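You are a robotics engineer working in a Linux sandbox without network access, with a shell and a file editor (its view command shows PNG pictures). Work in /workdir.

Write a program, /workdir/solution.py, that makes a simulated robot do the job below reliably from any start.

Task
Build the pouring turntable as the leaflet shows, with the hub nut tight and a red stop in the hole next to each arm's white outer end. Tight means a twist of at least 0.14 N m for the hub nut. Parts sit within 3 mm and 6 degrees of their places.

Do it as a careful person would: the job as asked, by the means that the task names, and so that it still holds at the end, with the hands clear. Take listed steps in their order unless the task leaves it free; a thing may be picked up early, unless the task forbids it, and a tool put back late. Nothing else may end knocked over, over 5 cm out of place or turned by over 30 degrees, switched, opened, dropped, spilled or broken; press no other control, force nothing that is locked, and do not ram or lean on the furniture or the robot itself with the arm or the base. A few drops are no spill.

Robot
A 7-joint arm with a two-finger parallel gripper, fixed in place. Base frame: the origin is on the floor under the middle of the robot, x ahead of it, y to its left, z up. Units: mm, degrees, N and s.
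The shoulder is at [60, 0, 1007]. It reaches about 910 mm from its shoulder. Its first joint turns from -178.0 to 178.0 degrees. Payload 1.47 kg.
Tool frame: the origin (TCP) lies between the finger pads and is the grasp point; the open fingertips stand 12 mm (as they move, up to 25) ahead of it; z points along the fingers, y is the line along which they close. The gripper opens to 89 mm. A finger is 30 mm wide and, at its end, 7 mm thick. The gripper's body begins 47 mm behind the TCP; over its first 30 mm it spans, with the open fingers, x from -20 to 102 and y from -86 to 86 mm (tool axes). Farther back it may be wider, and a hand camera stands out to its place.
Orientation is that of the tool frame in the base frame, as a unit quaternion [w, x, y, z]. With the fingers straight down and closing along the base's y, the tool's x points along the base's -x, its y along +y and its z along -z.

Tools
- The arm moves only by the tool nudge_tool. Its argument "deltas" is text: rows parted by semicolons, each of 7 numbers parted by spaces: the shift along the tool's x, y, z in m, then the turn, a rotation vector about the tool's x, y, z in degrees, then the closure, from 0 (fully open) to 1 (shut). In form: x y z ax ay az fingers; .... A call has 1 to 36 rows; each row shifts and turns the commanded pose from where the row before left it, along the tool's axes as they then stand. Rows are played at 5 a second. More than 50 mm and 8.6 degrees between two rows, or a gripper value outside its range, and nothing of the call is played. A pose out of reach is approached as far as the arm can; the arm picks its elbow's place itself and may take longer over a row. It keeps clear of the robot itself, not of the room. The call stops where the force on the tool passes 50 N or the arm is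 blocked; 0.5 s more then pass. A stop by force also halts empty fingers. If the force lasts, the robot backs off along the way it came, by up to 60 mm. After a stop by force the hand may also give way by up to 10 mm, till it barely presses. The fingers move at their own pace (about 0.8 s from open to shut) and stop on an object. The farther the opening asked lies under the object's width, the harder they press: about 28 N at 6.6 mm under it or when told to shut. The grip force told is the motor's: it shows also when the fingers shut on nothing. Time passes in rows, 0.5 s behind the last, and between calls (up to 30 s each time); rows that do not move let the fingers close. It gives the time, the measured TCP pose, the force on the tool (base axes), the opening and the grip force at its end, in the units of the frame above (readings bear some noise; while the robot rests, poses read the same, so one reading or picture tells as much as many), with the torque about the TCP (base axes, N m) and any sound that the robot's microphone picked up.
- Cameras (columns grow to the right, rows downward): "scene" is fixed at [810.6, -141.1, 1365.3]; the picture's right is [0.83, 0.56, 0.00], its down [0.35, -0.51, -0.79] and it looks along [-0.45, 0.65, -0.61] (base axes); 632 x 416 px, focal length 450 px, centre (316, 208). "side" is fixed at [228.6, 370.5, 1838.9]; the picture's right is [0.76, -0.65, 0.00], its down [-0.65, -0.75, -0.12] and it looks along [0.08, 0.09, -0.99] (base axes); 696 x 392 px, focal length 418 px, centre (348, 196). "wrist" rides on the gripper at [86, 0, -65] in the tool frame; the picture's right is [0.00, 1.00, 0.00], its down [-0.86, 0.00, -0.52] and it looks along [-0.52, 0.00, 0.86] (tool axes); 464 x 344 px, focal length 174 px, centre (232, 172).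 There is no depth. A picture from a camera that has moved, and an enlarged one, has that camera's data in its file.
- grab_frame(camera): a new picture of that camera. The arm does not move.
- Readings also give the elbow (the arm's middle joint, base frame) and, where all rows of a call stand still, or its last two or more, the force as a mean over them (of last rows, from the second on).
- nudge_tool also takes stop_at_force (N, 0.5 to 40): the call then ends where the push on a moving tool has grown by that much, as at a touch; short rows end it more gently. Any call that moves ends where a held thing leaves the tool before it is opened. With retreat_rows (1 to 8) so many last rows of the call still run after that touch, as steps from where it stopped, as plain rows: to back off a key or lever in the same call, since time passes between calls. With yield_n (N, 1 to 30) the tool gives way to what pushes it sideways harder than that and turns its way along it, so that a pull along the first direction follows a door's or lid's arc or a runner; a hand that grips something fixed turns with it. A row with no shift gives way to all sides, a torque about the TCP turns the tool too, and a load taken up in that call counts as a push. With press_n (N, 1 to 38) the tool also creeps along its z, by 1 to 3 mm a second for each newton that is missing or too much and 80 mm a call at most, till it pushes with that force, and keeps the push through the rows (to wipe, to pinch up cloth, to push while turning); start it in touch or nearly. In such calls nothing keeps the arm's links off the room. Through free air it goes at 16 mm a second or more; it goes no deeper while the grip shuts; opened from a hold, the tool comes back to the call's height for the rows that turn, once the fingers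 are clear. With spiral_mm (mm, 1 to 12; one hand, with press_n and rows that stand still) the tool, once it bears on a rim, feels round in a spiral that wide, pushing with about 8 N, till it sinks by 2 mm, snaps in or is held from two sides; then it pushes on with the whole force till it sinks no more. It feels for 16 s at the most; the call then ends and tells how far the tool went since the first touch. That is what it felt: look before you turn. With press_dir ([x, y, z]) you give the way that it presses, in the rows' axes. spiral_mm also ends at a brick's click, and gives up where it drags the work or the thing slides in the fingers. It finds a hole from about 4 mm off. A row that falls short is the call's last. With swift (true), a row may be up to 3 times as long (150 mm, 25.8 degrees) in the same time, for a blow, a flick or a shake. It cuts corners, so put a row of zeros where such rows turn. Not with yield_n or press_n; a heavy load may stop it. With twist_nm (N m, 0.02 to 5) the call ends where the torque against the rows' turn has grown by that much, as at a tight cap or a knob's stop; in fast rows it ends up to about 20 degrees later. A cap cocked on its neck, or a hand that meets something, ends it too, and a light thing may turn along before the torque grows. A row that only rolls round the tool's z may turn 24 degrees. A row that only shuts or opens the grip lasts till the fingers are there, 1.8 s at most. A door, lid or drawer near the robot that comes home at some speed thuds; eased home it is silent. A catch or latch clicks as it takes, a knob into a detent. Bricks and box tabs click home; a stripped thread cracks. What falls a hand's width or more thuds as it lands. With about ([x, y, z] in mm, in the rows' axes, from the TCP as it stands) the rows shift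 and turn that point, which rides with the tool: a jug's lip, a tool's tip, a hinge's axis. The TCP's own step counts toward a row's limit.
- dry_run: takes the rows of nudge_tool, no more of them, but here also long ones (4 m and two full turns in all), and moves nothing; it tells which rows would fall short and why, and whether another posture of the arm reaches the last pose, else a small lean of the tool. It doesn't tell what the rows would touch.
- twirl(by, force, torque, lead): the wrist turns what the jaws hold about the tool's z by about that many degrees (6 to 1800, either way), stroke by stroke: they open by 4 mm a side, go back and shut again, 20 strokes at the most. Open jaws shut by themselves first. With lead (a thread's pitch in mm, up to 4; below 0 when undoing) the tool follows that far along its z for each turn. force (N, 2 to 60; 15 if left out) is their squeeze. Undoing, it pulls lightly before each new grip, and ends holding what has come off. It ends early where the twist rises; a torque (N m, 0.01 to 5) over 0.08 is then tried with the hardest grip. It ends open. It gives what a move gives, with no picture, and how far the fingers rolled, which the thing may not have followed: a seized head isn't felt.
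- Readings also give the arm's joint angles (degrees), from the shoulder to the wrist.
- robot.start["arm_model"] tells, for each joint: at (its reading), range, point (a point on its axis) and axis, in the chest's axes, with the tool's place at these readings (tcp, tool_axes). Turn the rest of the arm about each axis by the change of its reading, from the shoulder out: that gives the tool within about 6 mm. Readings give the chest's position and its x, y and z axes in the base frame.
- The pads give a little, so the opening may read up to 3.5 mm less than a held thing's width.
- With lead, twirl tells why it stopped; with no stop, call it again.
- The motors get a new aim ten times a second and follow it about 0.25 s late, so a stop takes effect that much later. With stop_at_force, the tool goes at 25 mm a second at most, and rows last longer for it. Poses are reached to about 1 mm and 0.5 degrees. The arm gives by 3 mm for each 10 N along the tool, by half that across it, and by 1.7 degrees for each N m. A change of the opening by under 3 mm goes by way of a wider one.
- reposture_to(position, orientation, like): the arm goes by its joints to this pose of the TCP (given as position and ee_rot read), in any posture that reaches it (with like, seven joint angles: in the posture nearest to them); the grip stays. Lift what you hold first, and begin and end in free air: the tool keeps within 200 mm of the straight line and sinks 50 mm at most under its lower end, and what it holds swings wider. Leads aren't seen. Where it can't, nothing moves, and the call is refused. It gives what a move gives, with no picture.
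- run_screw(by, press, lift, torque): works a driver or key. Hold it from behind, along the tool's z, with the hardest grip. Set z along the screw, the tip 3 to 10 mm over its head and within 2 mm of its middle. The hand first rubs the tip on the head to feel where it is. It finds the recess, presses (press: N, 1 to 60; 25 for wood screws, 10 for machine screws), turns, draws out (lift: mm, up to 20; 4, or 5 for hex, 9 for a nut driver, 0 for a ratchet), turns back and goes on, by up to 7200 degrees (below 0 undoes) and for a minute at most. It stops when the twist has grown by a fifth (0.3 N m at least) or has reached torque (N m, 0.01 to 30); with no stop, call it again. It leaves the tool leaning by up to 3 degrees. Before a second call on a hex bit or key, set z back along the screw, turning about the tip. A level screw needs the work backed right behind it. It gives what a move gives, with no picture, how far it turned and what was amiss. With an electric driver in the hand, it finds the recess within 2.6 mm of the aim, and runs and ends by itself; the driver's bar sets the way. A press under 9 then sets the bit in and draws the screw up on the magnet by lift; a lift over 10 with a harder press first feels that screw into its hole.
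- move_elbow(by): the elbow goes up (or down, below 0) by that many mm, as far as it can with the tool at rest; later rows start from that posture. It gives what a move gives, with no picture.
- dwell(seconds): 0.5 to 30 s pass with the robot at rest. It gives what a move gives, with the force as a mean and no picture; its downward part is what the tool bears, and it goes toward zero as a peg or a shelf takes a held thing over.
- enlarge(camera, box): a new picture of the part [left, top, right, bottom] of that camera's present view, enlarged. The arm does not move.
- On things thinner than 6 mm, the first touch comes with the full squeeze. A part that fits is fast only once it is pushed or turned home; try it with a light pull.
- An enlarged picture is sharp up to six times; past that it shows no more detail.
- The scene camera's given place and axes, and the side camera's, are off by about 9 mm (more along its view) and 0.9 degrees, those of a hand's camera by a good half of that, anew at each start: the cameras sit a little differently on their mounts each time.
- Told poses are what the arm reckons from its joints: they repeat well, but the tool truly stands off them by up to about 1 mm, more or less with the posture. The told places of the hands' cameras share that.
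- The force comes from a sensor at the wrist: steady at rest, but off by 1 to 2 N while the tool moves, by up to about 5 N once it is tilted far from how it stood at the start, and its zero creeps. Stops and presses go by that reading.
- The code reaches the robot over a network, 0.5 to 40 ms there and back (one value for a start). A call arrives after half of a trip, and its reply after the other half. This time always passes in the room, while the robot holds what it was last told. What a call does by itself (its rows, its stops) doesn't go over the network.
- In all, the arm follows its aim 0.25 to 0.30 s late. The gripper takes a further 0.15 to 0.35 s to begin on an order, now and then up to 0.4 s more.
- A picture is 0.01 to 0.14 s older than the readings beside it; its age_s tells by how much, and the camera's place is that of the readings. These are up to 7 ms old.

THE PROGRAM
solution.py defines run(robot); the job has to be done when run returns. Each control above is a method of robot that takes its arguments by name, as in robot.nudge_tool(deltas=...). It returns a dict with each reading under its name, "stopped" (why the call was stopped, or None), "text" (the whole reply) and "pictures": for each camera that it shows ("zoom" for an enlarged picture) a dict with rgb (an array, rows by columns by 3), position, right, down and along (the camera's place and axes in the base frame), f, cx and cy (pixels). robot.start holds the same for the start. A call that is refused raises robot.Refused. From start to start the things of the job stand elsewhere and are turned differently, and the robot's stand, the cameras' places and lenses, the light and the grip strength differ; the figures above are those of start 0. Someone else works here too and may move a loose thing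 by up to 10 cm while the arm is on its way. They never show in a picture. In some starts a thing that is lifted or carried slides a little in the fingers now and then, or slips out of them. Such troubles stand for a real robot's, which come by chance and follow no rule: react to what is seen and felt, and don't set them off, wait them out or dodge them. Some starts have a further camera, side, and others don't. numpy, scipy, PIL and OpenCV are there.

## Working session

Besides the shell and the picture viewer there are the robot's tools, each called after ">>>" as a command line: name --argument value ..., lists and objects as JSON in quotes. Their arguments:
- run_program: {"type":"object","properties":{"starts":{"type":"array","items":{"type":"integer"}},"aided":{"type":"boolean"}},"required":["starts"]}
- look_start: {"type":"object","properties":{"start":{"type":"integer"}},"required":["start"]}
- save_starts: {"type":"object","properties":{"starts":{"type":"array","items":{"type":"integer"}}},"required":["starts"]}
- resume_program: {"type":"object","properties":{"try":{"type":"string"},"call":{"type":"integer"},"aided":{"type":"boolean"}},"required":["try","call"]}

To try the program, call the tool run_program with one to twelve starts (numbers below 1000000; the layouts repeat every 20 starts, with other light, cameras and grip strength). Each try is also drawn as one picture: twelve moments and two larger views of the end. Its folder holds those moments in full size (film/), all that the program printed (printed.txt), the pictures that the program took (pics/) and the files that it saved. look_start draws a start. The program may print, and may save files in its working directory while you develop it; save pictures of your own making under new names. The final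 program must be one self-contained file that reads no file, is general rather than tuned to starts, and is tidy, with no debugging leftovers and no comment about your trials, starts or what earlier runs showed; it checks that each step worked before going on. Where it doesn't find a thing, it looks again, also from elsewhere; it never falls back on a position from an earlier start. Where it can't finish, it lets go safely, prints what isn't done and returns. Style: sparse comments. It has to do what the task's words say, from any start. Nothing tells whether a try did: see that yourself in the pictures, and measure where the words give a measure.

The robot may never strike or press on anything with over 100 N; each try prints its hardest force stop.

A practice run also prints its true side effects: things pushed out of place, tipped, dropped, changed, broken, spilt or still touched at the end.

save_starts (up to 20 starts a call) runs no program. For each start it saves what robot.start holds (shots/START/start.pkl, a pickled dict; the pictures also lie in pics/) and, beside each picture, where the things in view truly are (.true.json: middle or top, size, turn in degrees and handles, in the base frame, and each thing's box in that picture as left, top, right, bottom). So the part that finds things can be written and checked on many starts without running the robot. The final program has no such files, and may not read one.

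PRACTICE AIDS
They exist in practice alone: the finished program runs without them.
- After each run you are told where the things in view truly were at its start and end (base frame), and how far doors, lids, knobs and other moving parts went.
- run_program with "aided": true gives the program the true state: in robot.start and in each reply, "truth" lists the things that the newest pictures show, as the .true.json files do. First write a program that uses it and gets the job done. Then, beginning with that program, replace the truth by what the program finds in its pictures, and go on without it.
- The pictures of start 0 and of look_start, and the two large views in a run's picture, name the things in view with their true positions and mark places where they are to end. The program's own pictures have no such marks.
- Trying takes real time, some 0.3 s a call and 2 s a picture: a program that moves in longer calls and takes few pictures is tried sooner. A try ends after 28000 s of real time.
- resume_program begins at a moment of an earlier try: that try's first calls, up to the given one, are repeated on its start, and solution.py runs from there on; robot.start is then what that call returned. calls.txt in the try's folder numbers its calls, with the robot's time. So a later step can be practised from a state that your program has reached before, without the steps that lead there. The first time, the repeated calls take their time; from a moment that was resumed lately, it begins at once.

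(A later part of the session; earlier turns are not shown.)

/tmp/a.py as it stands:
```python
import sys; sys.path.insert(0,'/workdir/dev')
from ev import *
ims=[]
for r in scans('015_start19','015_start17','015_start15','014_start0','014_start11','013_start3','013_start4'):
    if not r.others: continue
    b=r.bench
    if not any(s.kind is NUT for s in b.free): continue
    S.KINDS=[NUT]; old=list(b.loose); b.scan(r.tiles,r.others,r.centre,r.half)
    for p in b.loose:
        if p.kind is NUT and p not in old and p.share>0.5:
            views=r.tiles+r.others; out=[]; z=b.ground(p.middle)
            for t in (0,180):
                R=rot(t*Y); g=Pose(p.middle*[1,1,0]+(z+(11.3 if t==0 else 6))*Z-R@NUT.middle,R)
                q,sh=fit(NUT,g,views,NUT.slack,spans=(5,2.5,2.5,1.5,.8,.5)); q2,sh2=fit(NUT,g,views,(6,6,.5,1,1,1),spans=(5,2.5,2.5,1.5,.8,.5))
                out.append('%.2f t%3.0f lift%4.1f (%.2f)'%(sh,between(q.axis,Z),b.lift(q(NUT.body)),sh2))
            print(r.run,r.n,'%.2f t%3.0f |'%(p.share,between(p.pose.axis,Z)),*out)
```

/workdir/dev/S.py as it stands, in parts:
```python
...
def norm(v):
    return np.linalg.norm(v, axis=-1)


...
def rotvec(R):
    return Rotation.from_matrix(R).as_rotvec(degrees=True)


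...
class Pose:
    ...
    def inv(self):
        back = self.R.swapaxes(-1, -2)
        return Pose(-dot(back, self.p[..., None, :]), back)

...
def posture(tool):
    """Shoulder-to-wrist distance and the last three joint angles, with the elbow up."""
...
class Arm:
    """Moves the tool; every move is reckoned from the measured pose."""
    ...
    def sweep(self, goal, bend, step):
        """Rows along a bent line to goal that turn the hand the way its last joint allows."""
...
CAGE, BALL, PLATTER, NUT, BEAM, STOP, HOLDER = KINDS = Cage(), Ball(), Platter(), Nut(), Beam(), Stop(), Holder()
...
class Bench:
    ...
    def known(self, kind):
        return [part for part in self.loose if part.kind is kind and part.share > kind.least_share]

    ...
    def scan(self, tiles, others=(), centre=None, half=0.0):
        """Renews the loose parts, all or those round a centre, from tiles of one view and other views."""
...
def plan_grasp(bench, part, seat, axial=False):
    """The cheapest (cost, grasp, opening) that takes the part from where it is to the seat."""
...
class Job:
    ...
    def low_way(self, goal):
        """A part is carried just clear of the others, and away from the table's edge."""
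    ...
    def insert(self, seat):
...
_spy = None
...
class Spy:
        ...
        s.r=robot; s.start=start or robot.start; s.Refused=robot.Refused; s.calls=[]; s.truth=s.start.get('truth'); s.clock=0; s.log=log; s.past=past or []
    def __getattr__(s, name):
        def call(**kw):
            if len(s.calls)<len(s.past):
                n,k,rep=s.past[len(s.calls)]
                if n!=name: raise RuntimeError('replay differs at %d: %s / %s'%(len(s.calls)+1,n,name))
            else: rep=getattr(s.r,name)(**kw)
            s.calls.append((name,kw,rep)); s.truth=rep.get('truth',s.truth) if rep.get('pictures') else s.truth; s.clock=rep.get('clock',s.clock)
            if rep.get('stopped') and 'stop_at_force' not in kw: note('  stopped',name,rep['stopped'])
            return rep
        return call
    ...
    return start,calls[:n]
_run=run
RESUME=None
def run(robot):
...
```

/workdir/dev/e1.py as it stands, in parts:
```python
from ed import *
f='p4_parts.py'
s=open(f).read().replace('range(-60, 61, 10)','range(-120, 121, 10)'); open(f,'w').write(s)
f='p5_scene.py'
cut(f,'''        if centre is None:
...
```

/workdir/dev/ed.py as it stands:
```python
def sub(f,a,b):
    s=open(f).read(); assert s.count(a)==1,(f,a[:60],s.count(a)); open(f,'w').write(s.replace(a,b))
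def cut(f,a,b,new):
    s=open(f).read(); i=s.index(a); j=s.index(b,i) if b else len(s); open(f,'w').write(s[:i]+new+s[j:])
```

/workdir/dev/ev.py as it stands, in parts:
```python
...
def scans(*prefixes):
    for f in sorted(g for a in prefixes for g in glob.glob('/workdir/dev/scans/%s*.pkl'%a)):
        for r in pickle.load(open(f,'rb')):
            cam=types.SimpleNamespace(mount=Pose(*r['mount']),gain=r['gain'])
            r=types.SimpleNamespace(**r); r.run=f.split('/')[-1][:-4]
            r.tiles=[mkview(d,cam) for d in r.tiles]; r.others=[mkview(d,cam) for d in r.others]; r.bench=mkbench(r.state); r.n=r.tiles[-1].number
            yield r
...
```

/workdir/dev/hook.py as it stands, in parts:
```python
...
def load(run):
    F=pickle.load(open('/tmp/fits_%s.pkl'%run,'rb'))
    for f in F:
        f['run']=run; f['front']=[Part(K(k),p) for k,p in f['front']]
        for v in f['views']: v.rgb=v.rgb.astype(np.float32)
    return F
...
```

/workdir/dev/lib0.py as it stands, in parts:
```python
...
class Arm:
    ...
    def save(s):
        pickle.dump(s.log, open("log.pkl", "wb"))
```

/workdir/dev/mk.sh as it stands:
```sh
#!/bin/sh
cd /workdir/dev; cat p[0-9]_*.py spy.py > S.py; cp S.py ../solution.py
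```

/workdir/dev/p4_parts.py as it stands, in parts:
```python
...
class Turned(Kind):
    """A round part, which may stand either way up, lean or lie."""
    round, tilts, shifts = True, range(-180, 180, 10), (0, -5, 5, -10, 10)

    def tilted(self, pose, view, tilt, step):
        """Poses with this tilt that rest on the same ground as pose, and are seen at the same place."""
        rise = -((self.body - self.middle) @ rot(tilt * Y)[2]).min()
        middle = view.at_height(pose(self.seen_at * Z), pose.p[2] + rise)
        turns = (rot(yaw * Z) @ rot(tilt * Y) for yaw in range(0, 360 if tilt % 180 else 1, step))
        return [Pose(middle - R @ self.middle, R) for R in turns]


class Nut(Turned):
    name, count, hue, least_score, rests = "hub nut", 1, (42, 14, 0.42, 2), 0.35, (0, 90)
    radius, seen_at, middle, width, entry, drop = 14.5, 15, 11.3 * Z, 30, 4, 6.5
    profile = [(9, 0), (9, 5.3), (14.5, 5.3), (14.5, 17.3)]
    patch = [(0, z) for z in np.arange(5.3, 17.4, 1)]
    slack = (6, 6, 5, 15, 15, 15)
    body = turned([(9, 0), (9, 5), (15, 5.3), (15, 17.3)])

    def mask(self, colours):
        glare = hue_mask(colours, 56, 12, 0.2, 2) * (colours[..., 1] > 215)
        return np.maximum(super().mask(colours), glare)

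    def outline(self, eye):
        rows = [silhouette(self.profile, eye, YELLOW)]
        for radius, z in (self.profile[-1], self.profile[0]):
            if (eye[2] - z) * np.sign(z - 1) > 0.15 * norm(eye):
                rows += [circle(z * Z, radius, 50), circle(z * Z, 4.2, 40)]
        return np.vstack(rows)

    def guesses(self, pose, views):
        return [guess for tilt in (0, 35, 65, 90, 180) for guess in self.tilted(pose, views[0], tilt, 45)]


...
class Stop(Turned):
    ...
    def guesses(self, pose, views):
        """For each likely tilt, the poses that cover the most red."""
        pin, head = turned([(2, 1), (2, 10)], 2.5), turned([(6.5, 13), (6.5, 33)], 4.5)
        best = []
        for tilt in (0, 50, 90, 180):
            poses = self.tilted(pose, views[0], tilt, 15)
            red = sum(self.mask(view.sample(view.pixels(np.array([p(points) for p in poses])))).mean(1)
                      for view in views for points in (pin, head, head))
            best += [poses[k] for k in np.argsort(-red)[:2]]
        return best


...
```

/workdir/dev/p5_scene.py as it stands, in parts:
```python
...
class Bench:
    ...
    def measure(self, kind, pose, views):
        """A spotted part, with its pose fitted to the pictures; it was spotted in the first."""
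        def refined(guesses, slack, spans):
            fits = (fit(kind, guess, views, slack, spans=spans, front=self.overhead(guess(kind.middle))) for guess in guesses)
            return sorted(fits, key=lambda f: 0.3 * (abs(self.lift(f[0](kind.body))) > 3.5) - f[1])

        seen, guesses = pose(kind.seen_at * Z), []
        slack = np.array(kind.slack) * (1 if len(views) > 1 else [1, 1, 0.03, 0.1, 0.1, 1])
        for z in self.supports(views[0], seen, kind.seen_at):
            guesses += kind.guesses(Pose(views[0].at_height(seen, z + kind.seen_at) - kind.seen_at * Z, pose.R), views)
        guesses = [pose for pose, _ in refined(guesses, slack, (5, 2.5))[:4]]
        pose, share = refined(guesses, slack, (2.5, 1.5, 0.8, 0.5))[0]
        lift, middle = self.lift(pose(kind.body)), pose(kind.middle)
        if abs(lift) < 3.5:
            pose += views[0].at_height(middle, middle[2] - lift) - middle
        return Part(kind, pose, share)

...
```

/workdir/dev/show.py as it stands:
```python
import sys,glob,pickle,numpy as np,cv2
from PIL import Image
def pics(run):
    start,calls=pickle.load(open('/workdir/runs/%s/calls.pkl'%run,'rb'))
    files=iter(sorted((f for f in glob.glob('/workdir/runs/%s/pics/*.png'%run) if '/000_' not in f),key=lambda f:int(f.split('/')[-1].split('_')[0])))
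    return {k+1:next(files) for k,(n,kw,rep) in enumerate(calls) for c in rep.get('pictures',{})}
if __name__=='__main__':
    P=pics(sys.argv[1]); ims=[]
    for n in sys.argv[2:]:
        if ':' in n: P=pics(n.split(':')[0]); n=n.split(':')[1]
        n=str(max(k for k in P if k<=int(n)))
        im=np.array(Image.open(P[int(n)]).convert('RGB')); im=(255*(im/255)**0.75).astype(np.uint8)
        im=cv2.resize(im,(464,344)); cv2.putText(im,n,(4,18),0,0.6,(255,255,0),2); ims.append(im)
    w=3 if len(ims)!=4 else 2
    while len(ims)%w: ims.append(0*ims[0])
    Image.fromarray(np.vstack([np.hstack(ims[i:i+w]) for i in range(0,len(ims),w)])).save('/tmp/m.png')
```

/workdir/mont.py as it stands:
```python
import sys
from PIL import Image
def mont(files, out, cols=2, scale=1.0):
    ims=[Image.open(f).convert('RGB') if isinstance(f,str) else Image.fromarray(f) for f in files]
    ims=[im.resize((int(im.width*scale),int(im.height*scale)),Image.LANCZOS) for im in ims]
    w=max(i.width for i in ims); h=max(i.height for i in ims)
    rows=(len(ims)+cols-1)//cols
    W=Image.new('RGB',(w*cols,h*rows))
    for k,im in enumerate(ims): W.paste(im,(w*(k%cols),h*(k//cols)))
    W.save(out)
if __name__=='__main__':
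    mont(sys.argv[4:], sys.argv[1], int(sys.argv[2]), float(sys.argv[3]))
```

```bash
cd /workdir/dev; ls scans | tr '\n' ' '; (time python3 ev.py stop,arm,cage,platter 013_start[3-7] 014_start1 015 ) > /tmp/before.txt 2>&1; tail -50 /tmp/before.txt
```

```text
013_start0.pkl 013_start10.pkl 013_start3.pkl 013_start4.pkl 013_start5.pkl 013_start6.pkl 013_start7.pkl 013_start9.pkl 014_start0.pkl 014_start11.pkl 014_start12.pkl 014_start13.pkl 014_start18.pkl 014_start9.pkl 015_start15.pkl 015_start17.pkl 015_start19.pkl 015_start5.pkl start5 21 surv err 4 t179/0 sh1.00 stop [-116.  -82.   16.]
start5 21 surv err 6 t179/0 sh1.00 stop [ -71. -187.   16.]
start5 21 surv err 3 t180/0 sh1.00 stop [ -10. -129.   16.]
start5 21 surv err 5 t179/0 sh1.00 stop [  50. -206.    5.]
start5 286 surv MISS arm [-357. -312. -735.]
start5 286 surv err 4 t43/0 sh0.93 stop [-115.  -82.   16.]
start5 286 surv err 6 t179/0 sh1.00 stop [ -71. -187.   16.]
start5 286 surv err 3 t180/0 sh1.00 stop [ -10. -129.   16.]
start5 286 surv err 5 t179/0 sh1.00 stop [  51. -206.    5.]
start5 301 surv MISS arm [-357. -312. -735.]
start5 301 surv err 4 t43/0 sh0.95 stop [-115.  -82.   16.]
start5 301 surv err 5 t179/0 sh1.00 stop [ -71. -187.   16.]
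start5 301 surv err 3 t179/0 sh1.00 stop [ -10. -129.   16.]
start5 301 surv err 5 t179/0 sh1.00 stop [  51. -206.    5.]
start5 306 insp MISS stop [-115.  -82.   16.]
start5 356 surv MISS arm [-357. -312. -735.]
start5 356 surv err 4 t43/0 sh0.95 stop [-115.  -82.   16.]
start5 356 surv err 5 t179/0 sh1.00 stop [ -71. -187.   16.]
start5 356 surv err 3 t180/0 sh1.00 stop [ -10. -129.   16.]
start5 356 surv err 5 t179/0 sh1.00 stop [  50. -206.    5.]
start5 361 insp MISS stop [-115.  -82.   16.]
start5 412 surv MISS arm [-357. -312. -735.]
start5 412 surv err 4 t43/0 sh0.93 stop [-115.  -82.   16.]
start5 412 surv err 5 t179/0 sh1.00 stop [ -71. -187.   16.]
start5 412 surv err 3 t179/0 sh1.00 stop [ -10. -129.   16.]
start5 412 surv err 5 t179/0 sh1.00 stop [  50. -206.    5.]
start5 416 insp MISS stop [-115.  -82.   16.]
start5 460 surv MISS arm [-357. -312. -735.]
start5 460 surv err 4 t43/0 sh0.93 stop [-115.  -82.   16.]
start5 460 surv err 6 t179/0 sh1.00 stop [ -71. -187.   16.]
start5 460 surv err 3 t179/0 sh1.00 stop [ -10. -129.   16.]
start5 460 surv err 5 t179/0 sh1.00 stop [  51. -206.    5.]
start5 464 insp MISS stop [-115.  -81.   16.]
start5 508 surv MISS arm [-357. -312. -735.]
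start5 508 surv err 4 t42/0 sh0.97 stop [-115.  -82.   16.]
start5 508 surv err 5 t179/0 sh1.00 stop [ -71. -187.   16.]
start5 508 surv err 3 t179/0 sh1.00 stop [ -10. -129.   16.]
start5 508 surv err 5 t179/0 sh1.00 stop [  51. -206.    5.]
start5 512 insp MISS stop [-115.  -82.   16.]
start5 559 surv MISS arm [-357. -312. -735.]
start5 559 surv err 4 t43/0 sh0.95 stop [-115.  -82.   16.]
start5 559 surv err 6 t179/0 sh1.00 stop [ -71. -187.   16.]
start5 559 surv err 3 t179/0 sh1.00 stop [ -10. -129.   16.]
start5 559 surv err 5 t179/0 sh1.00 stop [  51. -206.    5.]
start5 563 insp MISS stop [-115.  -81.   16.]
569 things 168 faults 152 s

real	2m32.515s
user	2m32.452s
sys	0m0.752s
```

```bash
cd /workdir/dev; cat > /tmp/e.py <<'E'
import sys; sys.path.insert(0,'/workdir/dev')
from ed import *
sub('p4_parts.py','for tilt in (0, 50, 90, 180):','for tilt in (0, 50, 90):')
sub('p4_parts.py','''    """A round part, which may stand either way up, lean or lie."""
    round, tilts, shifts = True, range(-180, 180, 10), (0, -5, 5, -10, 10)''','''    """A round part, which may stand, lean or lie."""
    round, tilts, shifts = True, range(-120, 121, 10), (0, -5, 5, -10, 10)''')
sub('p4_parts.py','''    name, count, hue, least_score, rests = "hub nut", 1, (42, 14, 0.42, 2), 0.35, (0, 90)
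''','''    name, count, hue, least_score = "hub nut", 1, (42, 14, 0.42, 2), 0.35
    tilts, rests = range(-180, 180, 10), (0, 90)
''')
E
python3 /tmp/e.py; ./mk.sh; (time python3 ev.py stop,arm,cage,platter 013_start[3-7] 014_start1 015_start1 ) > /tmp/before.txt 2>&1 &
sleep 3; cd /workdir/dev; cat > /tmp/e.py <<'E'
import sys; sys.path.insert(0,'/workdir/dev')
from ed import *
sub('p5_scene.py','''        slack = np.array(kind.slack) * (1 if len(views) > 1 else [1, 1, 0.03, 0.1, 0.1, 1])
''','''        slacks = [np.multiply(kind.slack, [1, 1, 0.03, 0.1, 0.1, 1]), kind.slack][:len(views)]
''')
sub('p5_scene.py','''        guesses = [pose for pose, _ in refined(guesses, slack, (5, 2.5))[:4]]
        pose, share = refined(guesses, slack, (2.5, 1.5, 0.8, 0.5))[0]''','''        guesses = [pose for slack in slacks for pose, _ in refined(guesses, slack, (5, 2.5))[:3]]
        pose, share = refined(guesses, slacks[-1], (2.5, 1.5, 0.8, 0.5))[0]''')
E
python3 /tmp/e.py; ./mk.sh; (time python3 ev.py stop,arm,cage,platter 013_start[3-7] 014_start1 015_start1 ) > /tmp/after.txt 2>&1; wait; grep insp /tmp/before.txt; tail -5 /tmp/before.txt | head -3; echo; grep insp /tmp/after.txt; tail -5 /tmp/after.txt | head -3; python3 /tmp/a.py | cut -d'|' -f1 | awk '{printf "%s | ", $0} NR%4==0{print ""}'
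```

```text
start5 372 insp err 2 t15/0 sh0.71 stop [  -9. -129.   16.]
start5 401 insp err 8 t142/0 sh0.62 stop [ -10. -129.   16.]
start5 405 insp MISS stop [ -10. -129.   16.]
start5 424 insp err 3 t12/0 sh0.65 stop [ -10. -129.   16.]
start5 430 insp MISS stop [ -10. -129.   16.]
start5 450 insp err 2 t10/0 sh0.71 stop [ -10. -129.   16.]
start5 456 insp MISS stop [ -10. -129.   16.]
start11 303 insp FALSE 0.47 stop [-166. -216.   -2.]
481 things 21 faults 126 s

real	2m6.192s

start5 372 insp err 2 t16/0 sh0.72 stop [  -9. -129.   16.]
start5 401 insp MISS stop [ -10. -129.   16.]
start5 405 insp MISS stop [ -10. -129.   16.]
start5 430 insp MISS stop [ -10. -129.   16.]
start5 450 insp err 2 t10/0 sh0.71 stop [ -10. -129.   16.]
start5 456 insp MISS stop [ -10. -129.   16.]
start11 303 insp FALSE 0.47 stop [-166. -216.   -2.]
481 things 20 faults 157 s

real	2m37.919s
013_start3 194 0.93 t 46  | 013_start3 203 0.95 t 46  | 013_start3 210 0.92 t 46  | 013_start3 217 0.93 t 46  | 
013_start3 225 0.94 t 46  | 013_start3 233 0.94 t 46  | 013_start4 25 0.88 t 17  | 013_start4 63 0.88 t  1  | 
013_start4 83 0.93 t  1  | 013_start4 160 0.61 t179  | 013_start4 212 0.96 t  1  | 014_start0 46 0.90 t  3  | 
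014_start0 85 0.88 t  1  | 014_start0 104 0.96 t  1  | 014_start0 124 0.86 t  1  | 014_start0 162 0.89 t  3  | 
014_start0 203 0.90 t  1  | 014_start11 36 0.90 t  3  | 014_start11 93 0.90 t  0  | 014_start11 111 0.96 t  0  | 
014_start11 192 0.95 t  0  | 015_start15 67 0.88 t  2  | 015_start15 219 0.97 t  1  | 015_start17 97 0.87 t  3  | 
015_start17 191 0.97 t  4  | 015_start17 202 0.90 t  4  | 015_start17 282 0.76 t  1  | 015_start19 124 0.90 t  4  | 
015_start19 142 0.84 t  2  | 015_start19 152 0.85 t  2  | 015_start19 192 0.70 t  3  | 015_start19 218 0.69 t178  | 
015_start19 232 0.73 t178  | 015_start19 237 0.70 t178  | 015_start19 253 0.77 t178  | 015_start19 257 0.82 t177  | 
015_start19 278 0.74 t179  | 015_start19 298 0.75 t178  | 015_start19 310 0.80 t179  | 015_start19 314 0.84 t177  | 
015_start19 334 0.73 t179  | 015_start19 354 0.66 t 13  | 
```

```bash
cd /workdir/dev; cat > /tmp/e.py <<'E'
import sys; sys.path.insert(0,'/workdir/dev')
from ed import *
sub('spy.py','''            else: rep=getattr(s.r,name)(**kw)
''','''            elif name=='nudge_tool' and s.drop: rep=s.dropped(kw)
            else: rep=getattr(s.r,name)(**kw)
''')
sub('spy.py','''    def __getattr__(s, name):
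''','''        s.drop=None; s.rng=np.random.default_rng(int(s.start['pictures']['wrist']['rgb'].sum())); s.drops={}
    def dropped(s,kw):
        rows=[r.split() for r in kw['deltas'].split(';')]; k=int(s.rng.uniform(0,DROP_SPAN)*max(1,len(rows)-6)); w=s.drop; s.drop=None
        rows=rows[:k+4]
        for r in rows[k:]: r[6]='%.3f'%(1-(w+14)/89)
        s.r.nudge_tool(deltas=';'.join(' '.join(r) for r in rows))
        rep=s.r.nudge_tool(deltas='0 0 0 0 0 0 %.3f'%(1-(w+14)/89)); rep['stopped']='INJECTED at row %d: left the tool'%k; rep['opening']=0.0
        return rep
    def __getattr__(s, name):
''')
sub('spy.py','''_run=run
''','''DROPS={}
DROP_SPAN=1.0
_go=Job.go
def _goo(s,tool):
    if s.held and len(_spy.calls)>=len(_spy.past):
        n=s.held.kind.name; p,most=DROPS.get(n,(0,0))
        if _spy.rng.random()<p and _spy.drops.get(n,0)<most: _spy.drop=s.held.kind.width; _spy.drops[n]=_spy.drops.get(n,0)+1
    return _go(s,tool)
Job.go=_goo
_run=run
''')
sub('spy.py','DROPS={}',"DROPS={'cage':(.7,1),'platter':(.7,1),'hub nut':(.8,1),'arm':(.6,3),'stop':(.4,2)}")
E
python3 /tmp/e.py; ./mk.sh; cp S.py S016.py
cat > /tmp/a.py <<'E'
import sys; sys.path.insert(0,'/workdir/dev')
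from ev import *
import types
np.set_printoptions(precision=0,suppress=True,linewidth=200)
r=next(r for r in scans('015_start5') if r.n==271); b=r.bench; b.scan(r.tiles,r.others,r.centre,r.half)
part=b.known(BEAM)[0]; seat=[s for s in b.free if s.kind is BEAM][0]
c,g,o=plan_grasp(b,part,seat.goal)
job=Job.__new__(Job); job.bench=b; job.held=part; job.grasp=g; a=job.arm=Arm.__new__(Arm); a.tool=part.pose@g+25*Z; a.opening=24; a.joints=[0]*6+[posture(a.tool)[3]]
goal=seat.goal@g+25*Z
P=a.sweep(goal,job.low_way(goal),26); prev=a.tool
for p in P: print(b.board.inv((p@g.inv).p),round(norm(p.p-prev.p)),round(norm(rotvec(prev.R.T@p.R))),np.array(posture(p))); prev=p
E
python3 /tmp/a.py
```

```text
[-369. -162.   49.] 23 0 [ 627.   -7.   62. -110.]
[-342. -138.   49.] 33 7 [ 626.   -7.   62. -106.]
[-316. -115.   49.] 33 7 [ 628.   -8.   64. -102.]
[-290.  -92.   49.] 33 7 [631.  -8.  65. -98.]
[-264.  -70.   49.] 33 7 [635.  -8.  68. -94.]
[-250.  -60.   56.] 18 3 [638.  -8.  70. -92.]
[-236.  -50.   63.] 18 3 [641.  -8.  72. -90.]
[-221.  -44.   77.] 21 3 [640.  -8.  74. -88.]
[-205.  -39.   90.] 21 3 [641.  -8.  76. -86.]
[-185.  -36.  100.] 21 7 [641.  -8.  78. -81.]
[-163.  -36.  100.] 21 7 [636.  -9.  77. -75.]
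[-139.  -40.  100.] 23 7 [628.  -8.  75. -69.]
[-115.  -43.  100.] 23 7 [620.  -8.  74. -64.]
[-91. -47. 100.] 23 7 [613.  -8.  73. -58.]
[-68. -51. 100.] 23 7 [606.  -8.  73. -53.]
[-46. -55. 100.] 23 7 [599.  -7.  72. -48.]
[-24. -59. 100.] 23 7 [593.  -7.  72. -43.]
[ -3. -63. 100.] 23 7 [587.  -6.  72. -38.]
[ 18. -66. 100.] 23 7 [581.  -5.  71. -33.]
[ 38. -66. 100.] 23 7 [579.  -4.  71. -29.]
[ 59. -60. 100.] 24 7 [583.  -4.  72. -25.]
[ 59. -60.  72.] 28 0 [578.  -4.  69. -24.]
```

>>> run_program --starts '[21,22,24,27,28,30,36,39]' --aided true

```text
start 21: the program ran to its end; ended at 418 s after 362 calls; force stops 0; side effects: none; picture: runs/016_start21/film.png
truly, at the start (base frame, mm): ball cage middle [735.0, 276.0, 749.0], turned 9.0 degrees; steel ball middle [542.0, 209.0, 750.0], turned -173.0 degrees; steel ball middle [416.0, 359.0, 750.0], turned -77.0 degrees; steel ball middle [539.0, 364.0, 750.0], turned 123.0 degrees; steel ball middle [522.0, 140.0, 739.0], turned 102.0 degrees; steel ball middle [594.0, 385.0, 750.0], turned 74.0 degrees; steel ball middle [619.0, 419.0, 750.0], turned -24.0 degrees; turntable platter middle [334.0, 735.0, 756.0], turned -132.0 degrees; turntable arm middle [82.0, 683.0, 748.0], turned 43.0 degrees; canvas stop middle [228.0, 422.0, 747.0], turned -54.0 degrees; turntable arm middle [242.0, 646.0, 748.0], turned -49.0 degrees; canvas stop middle [276.0, 368.0, 747.0], turned 47.0 degrees; turntable arm middle [206.0, 565.0, 748.0], turned 45.0 degrees; canvas stop middle [353.0, 342.0, 758.0], turned 130.0 degrees; turntable arm middle [247.0, 524.0, 748.0], turned 45.0 degrees; canvas stop middle [349.0, 302.0, 747.0], turned -15.0 degrees
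truly, at the end (base frame, mm): ball cage middle [551.0, 412.0, 762.0], turned 1.0 degrees; steel ball middle [542.0, 209.0, 750.0], turned -173.0 degrees; steel ball middle [416.0, 359.0, 750.0], turned -77.0 degrees; steel ball middle [538.0, 364.0, 750.0], turned 123.0 degrees; steel ball middle [522.0, 140.0, 739.0], turned 102.0 degrees; steel ball middle [594.0, 385.0, 750.0], turned 74.0 degrees; steel ball middle [618.0, 413.0, 750.0], turned -19.0 degrees; turntable platter middle [334.0, 735.0, 756.0], turned -132.0 degrees; turntable arm middle [82.0, 683.0, 748.0], turned 43.0 degrees; canvas stop middle [228.0, 422.0, 747.0], turned -54.0 degrees; turntable arm middle [242.0, 646.0, 748.0], turned -49.0 degrees; canvas stop middle [276.0, 368.0, 747.0], turned 47.0 degrees; turntable arm middle [206.0, 565.0, 748.0], turned 45.0 degrees; canvas stop middle [353.0, 342.0, 758.0], turned 130.0 degrees; turntable arm middle [247.0, 524.0, 748.0], turned 45.0 degrees; canvas stop middle [349.0, 302.0, 747.0], turned -15.0 degrees
Not done: there is no progress. Still to be fitted: cage, ball, ball, ball, ball, ball, ball, platter, hub nut, arm, arm, arm, arm, stop, stop, stop, stop.

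start 22: the program ran to its end; ended at 556 s after 464 calls; force stops 0; side effects: none; picture: runs/016_start22/film.png
truly, at the start (base frame, mm): ball cage middle [508.0, 313.0, 749.0], turned -46.0 degrees; steel ball middle [413.0, 108.0, 739.0], turned -41.0 degrees; steel ball middle [432.0, 397.0, 750.0], turned 81.0 degrees; steel ball middle [251.0, 374.0, 750.0], turned -136.0 degrees; steel ball middle [414.0, 227.0, 750.0], turned 153.0 degrees; steel ball middle [277.0, 246.0, 739.0], turned -149.0 degrees; steel ball middle [459.0, 197.0, 750.0], turned 17.0 degrees; turntable platter middle [139.0, 743.0, 756.0], turned -49.0 degrees; turntable arm middle [-86.0, 639.0, 748.0], turned 114.0 degrees; canvas stop middle [163.0, 511.0, 758.0], turned -9.0 degrees; turntable arm middle [16.0, 590.0, 748.0], turned -148.0 degrees; canvas stop middle [141.0, 378.0, 747.0], turned -131.0 degrees; turntable arm middle [64.0, 565.0, 748.0], turned 45.0 degrees; canvas stop middle [184.0, 366.0, 758.0], turned 79.0 degrees; turntable arm middle [105.0, 524.0, 748.0], turned 45.0 degrees; canvas stop middle [193.0, 326.0, 747.0], turned 131.0 degrees
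truly, at the end (base frame, mm): ball cage middle [318.0, 488.0, 769.0], turned -25.0 degrees; steel ball middle [373.0, 528.0, 770.0], turned -31.0 degrees; steel ball middle [324.0, 421.0, 770.0], turned 92.0 degrees; steel ball middle [257.0, 517.0, 770.0], turned -117.0 degrees; steel ball middle [311.0, 556.0, 770.0], turned -177.0 degrees; steel ball middle [379.0, 459.0, 770.0], turned -139.0 degrees; steel ball middle [262.0, 449.0, 770.0], turned 57.0 degrees; turntable platter middle [217.0, 632.0, 766.0], turned -29.0 degrees; turntable arm middle [-86.0, 639.0, 748.0], turned 114.0 degrees; canvas stop middle [163.0, 511.0, 758.0], turned -9.0 degrees; turntable arm middle [16.0, 590.0, 748.0], turned -148.0 degrees; canvas stop middle [141.0, 378.0, 747.0], turned -131.0 degrees; turntable arm middle [64.0, 565.0, 748.0], turned 45.0 degrees; canvas stop middle [184.0, 366.0, 758.0], turned 79.0 degrees; turntable arm middle [105.0, 524.0, 748.0], turned 45.0 degrees; canvas stop middle [193.0, 326.0, 747.0], turned 131.0 degrees
Not done: there is no progress. Still to be fitted: platter, hub nut, arm, arm, arm, arm, stop, stop, stop, stop.

start 24: the program ran to its end; ended at 1080 s after 719 calls; force stops 0; side effects: none; picture: runs/016_start24/film.png
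truly, at the start (base frame, mm): ball cage middle [575.0, 350.0, 749.0], turned -144.0 degrees; steel ball middle [627.0, 154.0, 750.0], turned -120.0 degrees; steel ball middle [518.0, 545.0, 750.0], turned 35.0 degrees; steel ball middle [433.0, 143.0, 739.0], turned -112.0 degrees; steel ball middle [491.0, 129.0, 750.0], turned -137.0 degrees; steel ball middle [356.0, 295.0, 750.0], turned -160.0 degrees; steel ball middle [469.0, 156.0, 750.0], turned 141.0 degrees; turntable platter middle [189.0, 766.0, 756.0], turned 142.0 degrees; turntable arm middle [36.0, 682.0, 748.0], turned 137.0 degrees; canvas stop middle [203.0, 417.0, 758.0], turned -24.0 degrees; turntable arm middle [94.0, 606.0, 748.0], turned 45.0 degrees; canvas stop middle [240.0, 379.0, 758.0], turned 37.0 degrees; turntable arm middle [135.0, 565.0, 748.0], turned 45.0 degrees; canvas stop middle [259.0, 329.0, 747.0], turned -161.0 degrees; turntable arm middle [176.0, 524.0, 748.0], turned 45.0 degrees; canvas stop middle [314.0, 361.0, 758.0], turned 3.0 degrees
truly, at the end (base frame, mm): ball cage middle [390.0, 488.0, 769.0], turned -117.0 degrees; steel ball middle [353.0, 545.0, 770.0], turned -69.0 degrees; steel ball middle [420.0, 548.0, 770.0], turned -101.0 degrees; steel ball middle [457.0, 491.0, 770.0], turned -97.0 degrees; steel ball middle [358.0, 427.0, 770.0], turned -101.0 degrees; steel ball middle [321.0, 484.0, 770.0], turned -146.0 degrees; steel ball middle [427.0, 431.0, 770.0], turned -162.0 degrees; turntable platter middle [389.0, 487.0, 795.0], turned 175.0 degrees; turntable arm middle [469.0, 510.0, 795.0], turned 15.0 degrees; canvas stop middle [203.0, 416.0, 758.0], turned -24.0 degrees; turntable arm middle [367.0, 569.0, 795.0], turned 105.0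 degrees; canvas stop middle [240.0, 379.0, 758.0], turned 37.0 degrees; turntable arm middle [193.0, 591.0, 753.0], turned 56.0 degrees; canvas stop middle [259.0, 329.0, 747.0], turned -161.0 degrees; turntable arm middle [411.0, 408.0, 795.0], turned -75.0 degrees; canvas stop middle [314.0, 361.0, 758.0], turned 3.0 degrees
Not done: there is no progress. Still to be fitted: arm, stop, stop, stop, stop.

start 27: the program ran to its end; ended at 883 s after 539 calls; force stops 0; side effects: none; picture: runs/016_start27/film.png
truly, at the start (base frame, mm): ball cage middle [699.0, 240.0, 749.0], turned -155.0 degrees; steel ball middle [378.0, 330.0, 750.0], turned 69.0 degrees; steel ball middle [467.0, 260.0, 750.0], turned 43.0 degrees; steel ball middle [463.0, 311.0, 750.0], turned -66.0 degrees; steel ball middle [537.0, 180.0, 750.0], turned 49.0 degrees; steel ball middle [563.0, 369.0, 750.0], turned 9.0 degrees; steel ball middle [512.0, 150.0, 750.0], turned -11.0 degrees; turntable platter middle [245.0, 726.0, 756.0], turned 28.0 degrees; turntable arm middle [7.0, 574.0, 737.0], turned -44.0 degrees; canvas stop middle [266.0, 426.0, 758.0], turned -154.0 degrees; turntable arm middle [129.0, 571.0, 748.0], turned 45.0 degrees; canvas stop middle [319.0, 384.0, 758.0], turned -28.0 degrees; turntable arm middle [170.0, 530.0, 748.0], turned 45.0 degrees; canvas stop middle [316.0, 337.0, 760.0], turned -45.0 degrees; turntable arm middle [211.0, 489.0, 748.0], turned 45.0 degrees; canvas stop middle [360.0, 261.0, 758.0], turned 22.0 degrees
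truly, at the end (base frame, mm): ball cage middle [425.0, 452.0, 769.0], turned -125.0 degrees; steel ball middle [357.0, 458.0, 770.0], turned 79.0 degrees; steel ball middle [453.0, 390.0, 770.0], turned 53.0 degrees; steel ball middle [464.0, 508.0, 770.0], turned -46.0 degrees; steel ball middle [493.0, 446.0, 770.0], turned 69.0 degrees; steel ball middle [385.0, 396.0, 770.0], turned 27.0 degrees; steel ball middle [397.0, 514.0, 770.0], turned 18.0 degrees; turntable platter middle [424.0, 452.0, 795.0], turned -90.0 degrees; turntable arm middle [7.0, 574.0, 737.0], turned -44.0 degrees; canvas stop middle [266.0, 426.0, 758.0], turned -154.0 degrees; turntable arm middle [329.0, 547.0, 753.0], turned 62.0 degrees; canvas stop middle [319.0, 384.0, 758.0], turned -28.0 degrees; turntable arm middle [339.0, 511.0, 755.0], turned 50.0 degrees; canvas stop middle [316.0, 337.0, 760.0], turned -45.0 degrees; turntable arm middle [424.0, 535.0, 795.0], turned 90.0 degrees; canvas stop middle [360.0, 261.0, 758.0], turned 22.0 degrees
Not done: there is no progress. Still to be fitted: arm, arm, arm, stop, stop, stop, stop.

start 28: the program ran to its end; ended at 410 s after 343 calls; force stops 0; side effects: none; picture: runs/016_start28/film.png
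truly, at the start (base frame, mm): ball cage middle [795.0, 342.0, 749.0], turned -34.0 degrees; steel ball middle [522.0, 316.0, 750.0], turned -159.0 degrees; steel ball middle [604.0, 109.0, 739.0], turned 176.0 degrees; steel ball middle [699.0, 163.0, 750.0], turned 9.0 degrees; steel ball middle [583.0, 381.0, 750.0], turned -61.0 degrees; steel ball middle [696.0, 229.0, 750.0], turned 103.0 degrees; steel ball middle [708.0, 419.0, 750.0], turned 138.0 degrees; turntable platter middle [339.0, 743.0, 756.0], turned -45.0 degrees; turntable arm middle [104.0, 722.0, 748.0], turned 19.0 degrees; canvas stop middle [355.0, 554.0, 758.0], turned 137.0 degrees; turntable arm middle [200.0, 641.0, 748.0], turned 45.0 degrees; canvas stop middle [341.0, 501.0, 758.0], turned 60.0 degrees; turntable arm middle [241.0, 600.0, 748.0], turned 45.0 degrees; canvas stop middle [367.0, 375.0, 747.0], turned -62.0 degrees; turntable arm middle [282.0, 559.0, 748.0], turned 45.0 degrees; canvas stop middle [426.0, 369.0, 760.0], turned -45.0 degrees
truly, at the end (base frame, mm): ball cage middle [699.0, 391.0, 763.0], turned -42.0 degrees; steel ball middle [522.0, 316.0, 750.0], turned -159.0 degrees; steel ball middle [604.0, 109.0, 739.0], turned 176.0 degrees; steel ball middle [699.0, 163.0, 750.0], turned 9.0 degrees; steel ball middle [583.0, 381.0, 750.0], turned -61.0 degrees; steel ball middle [696.0, 229.0, 750.0], turned 103.0 degrees; steel ball middle [706.0, 421.0, 750.0], turned 138.0 degrees; turntable platter middle [339.0, 743.0, 756.0], turned -45.0 degrees; turntable arm middle [104.0, 722.0, 748.0], turned 19.0 degrees; canvas stop middle [355.0, 554.0, 758.0], turned 137.0 degrees; turntable arm middle [200.0, 641.0, 748.0], turned 45.0 degrees; canvas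 stop middle [341.0, 501.0, 758.0], turned 60.0 degrees; turntable arm middle [241.0, 600.0, 748.0], turned 45.0 degrees; canvas stop middle [367.0, 375.0, 747.0], turned -62.0 degrees; turntable arm middle [282.0, 559.0, 748.0], turned 45.0 degrees; canvas stop middle [426.0, 369.0, 760.0], turned -45.0 degrees
Not done: there is no progress. Still to be fitted: cage, ball, ball, ball, ball, ball, ball, platter, hub nut, arm, arm, arm, arm, stop, stop, stop, stop.

start 30: the program ran to its end; ended at 727 s after 542 calls; force stops 0; side effects: none; picture: runs/016_start30/film.png
truly, at the start (base frame, mm): ball cage middle [641.0, 284.0, 749.0], turned -138.0 degrees; steel ball middle [461.0, 257.0, 750.0], turned -1.0 degrees; steel ball middle [509.0, 539.0, 750.0], turned 123.0 degrees; steel ball middle [514.0, 76.0, 739.0], turned -124.0 degrees; steel ball middle [330.0, 250.0, 739.0], turned -178.0 degrees; steel ball middle [541.0, 114.0, 750.0], turned 6.0 degrees; steel ball middle [433.0, 324.0, 750.0], turned 160.0 degrees; turntable platter middle [205.0, 800.0, 756.0], turned 138.0 degrees; turntable arm middle [13.0, 700.0, 748.0], turned -99.0 degrees; canvas stop middle [257.0, 518.0, 758.0], turned -135.0 degrees; turntable arm middle [94.0, 606.0, 748.0], turned 45.0 degrees; canvas stop middle [223.0, 387.0, 758.0], turned 94.0 degrees; turntable arm middle [135.0, 565.0, 748.0], turned 45.0 degrees; canvas stop middle [295.0, 388.0, 758.0], turned -161.0 degrees; turntable arm middle [176.0, 524.0, 748.0], turned 45.0 degrees; canvas stop middle [332.0, 375.0, 758.0], turned -25.0 degrees
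truly, at the end (base frame, mm): ball cage middle [390.0, 488.0, 769.0], turned -105.0 degrees; steel ball middle [323.0, 470.0, 770.0], turned 24.0 degrees; steel ball middle [342.0, 536.0, 770.0], turned 21.0 degrees; steel ball middle [456.0, 504.0, 770.0], turned -116.0 degrees; steel ball middle [407.0, 554.0, 770.0], turned -168.0 degrees; steel ball middle [437.0, 439.0, 770.0], turned 35.0 degrees; steel ball middle [372.0, 422.0, 770.0], turned 175.0 degrees; turntable platter middle [312.0, 622.0, 776.0], turned 172.0 degrees; turntable arm middle [13.0, 700.0, 748.0], turned -99.0 degrees; canvas stop middle [257.0, 518.0, 758.0], turned -135.0 degrees; turntable arm middle [94.0, 606.0, 748.0], turned 45.0 degrees; canvas stop middle [223.0, 387.0, 758.0], turned 94.0 degrees; turntable arm middle [135.0, 565.0, 748.0], turned 45.0 degrees; canvas stop middle [295.0, 388.0, 758.0], turned -161.0 degrees; turntable arm middle [176.0, 524.0, 748.0], turned 45.0 degrees; canvas stop middle [332.0, 375.0, 758.0], turned -25.0 degrees
Not done: there is no progress. Still to be fitted: platter, hub nut, arm, arm, arm, arm, stop, stop, stop, stop.

start 36: the program ran to its end; ended at 630 s after 504 calls; force stops 0; side effects: none; picture: runs/016_start36/film.png
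truly, at the start (base frame, mm): ball cage middle [589.0, 312.0, 749.0], turned 144.0 degrees; steel ball middle [396.0, 248.0, 750.0], turned 54.0 degrees; steel ball middle [284.0, 238.0, 739.0], turned 114.0 degrees; steel ball middle [406.0, 406.0, 750.0], turned 114.0 degrees; steel ball middle [469.0, 241.0, 750.0], turned 75.0 degrees; steel ball middle [436.0, 101.0, 750.0], turned -78.0 degrees; steel ball middle [365.0, 366.0, 750.0], turned -16.0 degrees; turntable platter middle [162.0, 707.0, 756.0], turned -45.0 degrees; turntable arm middle [-87.0, 677.0, 748.0], turned -114.0 degrees; canvas stop middle [192.0, 544.0, 758.0], turned 68.0 degrees; turntable arm middle [23.0, 606.0, 748.0], turned 45.0 degrees; canvas stop middle [124.0, 391.0, 747.0], turned 151.0 degrees; turntable arm middle [64.0, 565.0, 748.0], turned 45.0 degrees; canvas stop middle [223.0, 347.0, 758.0], turned -163.0 degrees; turntable arm middle [105.0, 524.0, 748.0], turned 45.0 degrees; canvas stop middle [291.0, 347.0, 758.0], turned -60.0 degrees
truly, at the end (base frame, mm): ball cage middle [318.0, 488.0, 769.0], turned 165.0 degrees; steel ball middle [366.0, 537.0, 770.0], turned 81.0 degrees; steel ball middle [384.0, 472.0, 770.0], turned 126.0 degrees; steel ball middle [301.0, 554.0, 770.0], turned 60.0 degrees; steel ball middle [271.0, 441.0, 770.0], turned 105.0 degrees; steel ball middle [336.0, 423.0, 770.0], turned -38.0 degrees; steel ball middle [252.0, 506.0, 770.0], turned 1.0 degrees; turntable platter middle [271.0, 559.0, 796.0], turned -5.0 degrees; turntable arm middle [-87.0, 677.0, 748.0], turned -114.0 degrees; canvas stop middle [186.0, 513.0, 749.0], turned -9.0 degrees; turntable arm middle [23.0, 606.0, 748.0], turned 45.0 degrees; canvas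 stop middle [124.0, 391.0, 747.0], turned 151.0 degrees; turntable arm middle [64.0, 565.0, 748.0], turned 45.0 degrees; canvas stop middle [223.0, 347.0, 758.0], turned -163.0 degrees; turntable arm middle [105.0, 524.0, 748.0], turned 45.0 degrees; canvas stop middle [291.0, 347.0, 758.0], turned -60.0 degrees
Not done: no loose platter was found. Still to be fitted: platter, hub nut, arm, arm, arm, arm, stop, stop, stop, stop.

start 39: the program ran to its end; ended at 569 s after 408 calls; force stops 0; side effects: none; picture: runs/016_start39/film.png
truly, at the start (base frame, mm): ball cage middle [660.0, 308.0, 749.0], turned -31.0 degrees; steel ball middle [518.0, 204.0, 750.0], turned -58.0 degrees; steel ball middle [559.0, 144.0, 750.0], turned -127.0 degrees; steel ball middle [451.0, 379.0, 750.0], turned 70.0 degrees; steel ball middle [462.0, 82.0, 750.0], turned -41.0 degrees; steel ball middle [368.0, 153.0, 739.0], turned -43.0 degrees; steel ball middle [366.0, 224.0, 750.0], turned -166.0 degrees; turntable platter middle [202.0, 707.0, 756.0], turned 39.0 degrees; turntable arm middle [-52.0, 655.0, 748.0], turned 49.0 degrees; canvas stop middle [231.0, 517.0, 758.0], turned -107.0 degrees; turntable arm middle [8.0, 548.0, 748.0], turned -178.0 degrees; canvas stop middle [223.0, 404.0, 758.0], turned 0.0 degrees; turntable arm middle [100.0, 530.0, 748.0], turned 45.0 degrees; canvas stop middle [184.0, 321.0, 747.0], turned -46.0 degrees; turntable arm middle [141.0, 489.0, 748.0], turned 45.0 degrees; canvas stop middle [255.0, 288.0, 758.0], turned -37.0 degrees
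truly, at the end (base frame, mm): ball cage middle [354.0, 453.0, 769.0], turned 105.0 degrees; steel ball middle [336.0, 518.0, 770.0], turned -18.0 degrees; steel ball middle [288.0, 470.0, 770.0], turned -78.0 degrees; steel ball middle [305.0, 405.0, 770.0], turned 141.0 degrees; steel ball middle [419.0, 436.0, 770.0], turned -1.0 degrees; steel ball middle [402.0, 502.0, 770.0], turned -34.0 degrees; steel ball middle [371.0, 388.0, 770.0], turned -146.0 degrees; turntable platter middle [310.0, 525.0, 797.0], turned 16.0 degrees; turntable arm middle [-52.0, 655.0, 748.0], turned 49.0 degrees; canvas stop middle [239.0, 478.0, 749.0], turned 154.0 degrees; turntable arm middle [8.0, 548.0, 748.0], turned -178.0 degrees; canvas stop middle [223.0, 404.0, 758.0], turned 0.0 degrees; turntable arm middle [100.0, 530.0, 748.0], turned 45.0 degrees; canvas stop middle [184.0, 321.0, 747.0], turned -46.0 degrees; turntable arm middle [141.0, 489.0, 748.0], turned 45.0 degrees; canvas stop middle [255.0, 288.0, 758.0], turned -37.0 degrees
Not done: there is no progress. Still to be fitted: platter, hub nut, arm, arm, arm, arm, stop, stop, stop, stop.
```

```bash
cd /workdir/dev; for s in 21 22 24 27 28 30 36 39; do echo "== $s"; grep -E "TROUBLE|PARK|plan (cage|platter|hub)|MISS|SETTLE|TURNED" ../runs/016_start$s/log.txt | sed 's/a move was cut short: //' | cut -c1-95 | awk '{k=$0; sub(/^ *[0-9]+ +[0-9]+ /,"",k); if(k==p){n++} else {if(n)print "        x"n+1; n=0; print}; p=k}' | head -16; done
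```

```text
== 21
 25   31 plan cage 0.86 45 [-10.    0.   20.1] 20.00 [578.   -9.3  31.   21.3]
 32   45 TROUBLE INJECTED at row 9: left the tool
104  120 TROUBLE no loose cage was found
== 22
 26   30 plan cage 0.76 45 [ 0.   0.  21.6] 0.00 [470.5   0.1  39.8   0.9]
166  232 plan platter 0.42 45 [-10.    0.   18.6] 20.00 [602.2 -13.4  38.5  34. ]
173  245 TROUBLE INJECTED at row 6: left the tool
198  274 TROUBLE the platter is no longer there
253  332 TROUBLE no loose platter was found
== 24
 26   31 plan cage 0.76 45 [ 0.   0.  21.6] 0.00 [545.9   0.1  49.   -1.6]
 28   35 TROUBLE the cage has moved
 32   39 TROUBLE the cage is no longer there
 37   44 plan cage 0.76 45 [ 0.   0.  21.6] 0.00 [544.9  -0.   48.7   2.7]
 46   59 TROUBLE INJECTED at row 2: left the tool
 59   71 plan cage 0.76 45 [ 0.   0.  21.6] 0.00 [523.3   0.   45.9  -1.6]
201  283 plan platter 0.45 45 [-10.    0.   18.6] 20.00 [623.7   0.3  40.9  -1.3]
222  313 plan hub nut 0.08 43 [ 0.   0.  18.7] 0.00 [398.8  -2.2  38.6 -12.8]
229  327 TROUBLE INJECTED at row 4: left the tool
249  357 plan hub nut 0.27 43 [-10.    0.   18.7] 10.00 [431.   -5.   33.4 120.9]
255  371 PARK [525.6 345.4 773.3] 10.00 0.00
264  388 plan hub nut 0.06 43 [ 0.   0.  18.7] 0.00 [493.8  -0.5  41.2  11.7]
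298  618 TROUBLE INJECTED at row 0: left the tool
323  661 TROUBLE INJECTED at row 4: left the tool
351  705 TROUBLE INJECTED at row 3: left the tool
382  750 MISS
== 27
 25   30 plan cage 0.76 45 [ 0.   0.  21.6] 0.00 [606.5   0.   59.5  -4.4]
 33   46 TROUBLE INJECTED at row 10: left the tool
 46   58 plan cage 0.76 45 [ 0.   0.  21.6] 0.00 [516.    1.4  47.6  -3.7]
194  269 plan platter 0.42 45 [-10.    0.   18.6] 20.00 [609.4  16.5  42.4 -45.3]
214  300 plan hub nut 1.03 43 [10.   0.  21.7] 40.00 [297.5  38.2  25.1 -41.7]
221  312 PARK [621.2 102.9 776.7] 40.00 0.00
232  330 plan hub nut 0.06 43 [ 0.   0.  18.7] 0.00 [491.   -0.1  42.1  -3.9]
241  344 TROUBLE INJECTED at row 6: left the tool
260  373 plan hub nut 0.06 43 [ 0.   0.  18.7] 0.00 [478.5   0.2  40.   -8.2]
291  586 TROUBLE the arm has moved
302  603 TROUBLE INJECTED at row 5: left the tool
327  645 TROUBLE INJECTED at row 8: left the tool
364  698 TROUBLE there is no grasp on the arm
369  705 TROUBLE the arm is no longer there
380  719 TROUBLE the fingers met something by the arm
        x2
== 28
 27   33 plan cage 0.94 45 [-10.    0.   20.1] 30.00 [622.7   0.8  27.1  -1.4]
 34   45 TROUBLE INJECTED at row 4: left the tool
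 93  111 TROUBLE no loose cage was found
== 30
 25   30 plan cage 0.76 45 [ 0.   0.  21.6] 0.00 [569.7  -0.1  52.5   4.6]
 34   44 TROUBLE INJECTED at row 4: left the tool
 48   58 plan cage 0.76 45 [ 0.   0.  21.6] 0.00 [535.   -0.2  47.5  -2.5]
199  285 plan platter 0.68 45 [-10.   -0.   18.6] 30.00 [626.2  -2.4  29.4   3.8]
206  299 TROUBLE INJECTED at row 8: left the tool
277  389 TROUBLE no loose platter was found
== 36
 28   33 plan cage 0.76 45 [ 0.   0.  21.6] 0.00 [541.1   0.2  48.6  -4. ]
173  256 plan platter 0.28 45 [-10.    0.   17.1] 10.00 [612.9  -7.9  53.   42.3]
180  271 TROUBLE INJECTED at row 9: left the tool
193  289 TROUBLE the cage is not where it was
245  345 TROUBLE no loose platter was found
== 39
 24   30 plan cage 0.83 45 [ 0.   0.  21.6] 0.00 [598.8   0.1  57.9 108.1]
169  262 plan platter 0.29 45 [-10.    0.   17.1] 10.00 [614.9   6.5  52.3 -34.6]
177  277 TROUBLE INJECTED at row 9: left the tool
242  355 TROUBLE no loose platter was found
        x2
298  429 TROUBLE the stop is no longer there
348  488 TROUBLE no loose platter was found
        x2
406  566 TROUBLE the stop is no longer there
```

```bash
cd /workdir/dev; cat > /tmp/a.py <<'E'
import sys,pickle,glob,numpy as np,cv2
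sys.path.insert(0,'/workdir/dev')
from show import pics
from PIL import Image
ims=[]
for s,name,pos in ((21,'cage',(551,412,762)),(28,'cage',(699,391,763)),(22,'platter',(217,632,766)),(30,'platter',(312,622,776)),(36,'platter',(271,559,796)),(39,'platter',(310,525,797)),(24,'arm',(193,591,753)),(27,'arm',(335,530,753))):
    run='016_start%d'%s; start,calls=pickle.load(open('/workdir/runs/%s/calls.pkl'%run,'rb')); P=pics(run); best=None
    for k in sorted(P)[-45:]:
        p=next(iter(calls[k-1][2]['pictures'].values())); d=np.array(pos)-p['position']; q=np.array([d@p[a] for a in('right','down','along')])
        u=np.array([p['cx'],p['cy']])+p['f']*q[:2]/q[2]; m=min(u[0],u[1],464-u[0],344-u[1]); sc=min(m,120)*p['f']/q[2]
        if best is None or sc>best[0]: best=(sc,k,u,p['f']/q[2])
    _,k,u,sc=best; im=np.array(Image.open(P[k]).convert('RGB')); z=(1.3 if name!='arm' else 2)/sc
    im=cv2.warpAffine((255*(im/255)**.75).astype(np.uint8),np.array([[z,0,175-u[0]*z],[0,z,175-u[1]*z]]),(350,350),flags=cv2.INTER_CUBIC)
    T=[t for t in calls[k-1][2]['truth'] if name in t['name']]; t=min(T,key=lambda t:np.linalg.norm(np.array(t['centre'])-pos)) if T else {}
    cv2.putText(im,'%d/%d tilt %s'%(s,k,t.get('tilt')),(4,18),0,0.6,(255,255,0),2); ims.append(im)
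Image.fromarray(np.vstack([np.hstack(ims[:4]),np.hstack(ims[4:])])).save('/tmp/m.png')
E
python3 /tmp/a.py
```

```text
(no output)
```

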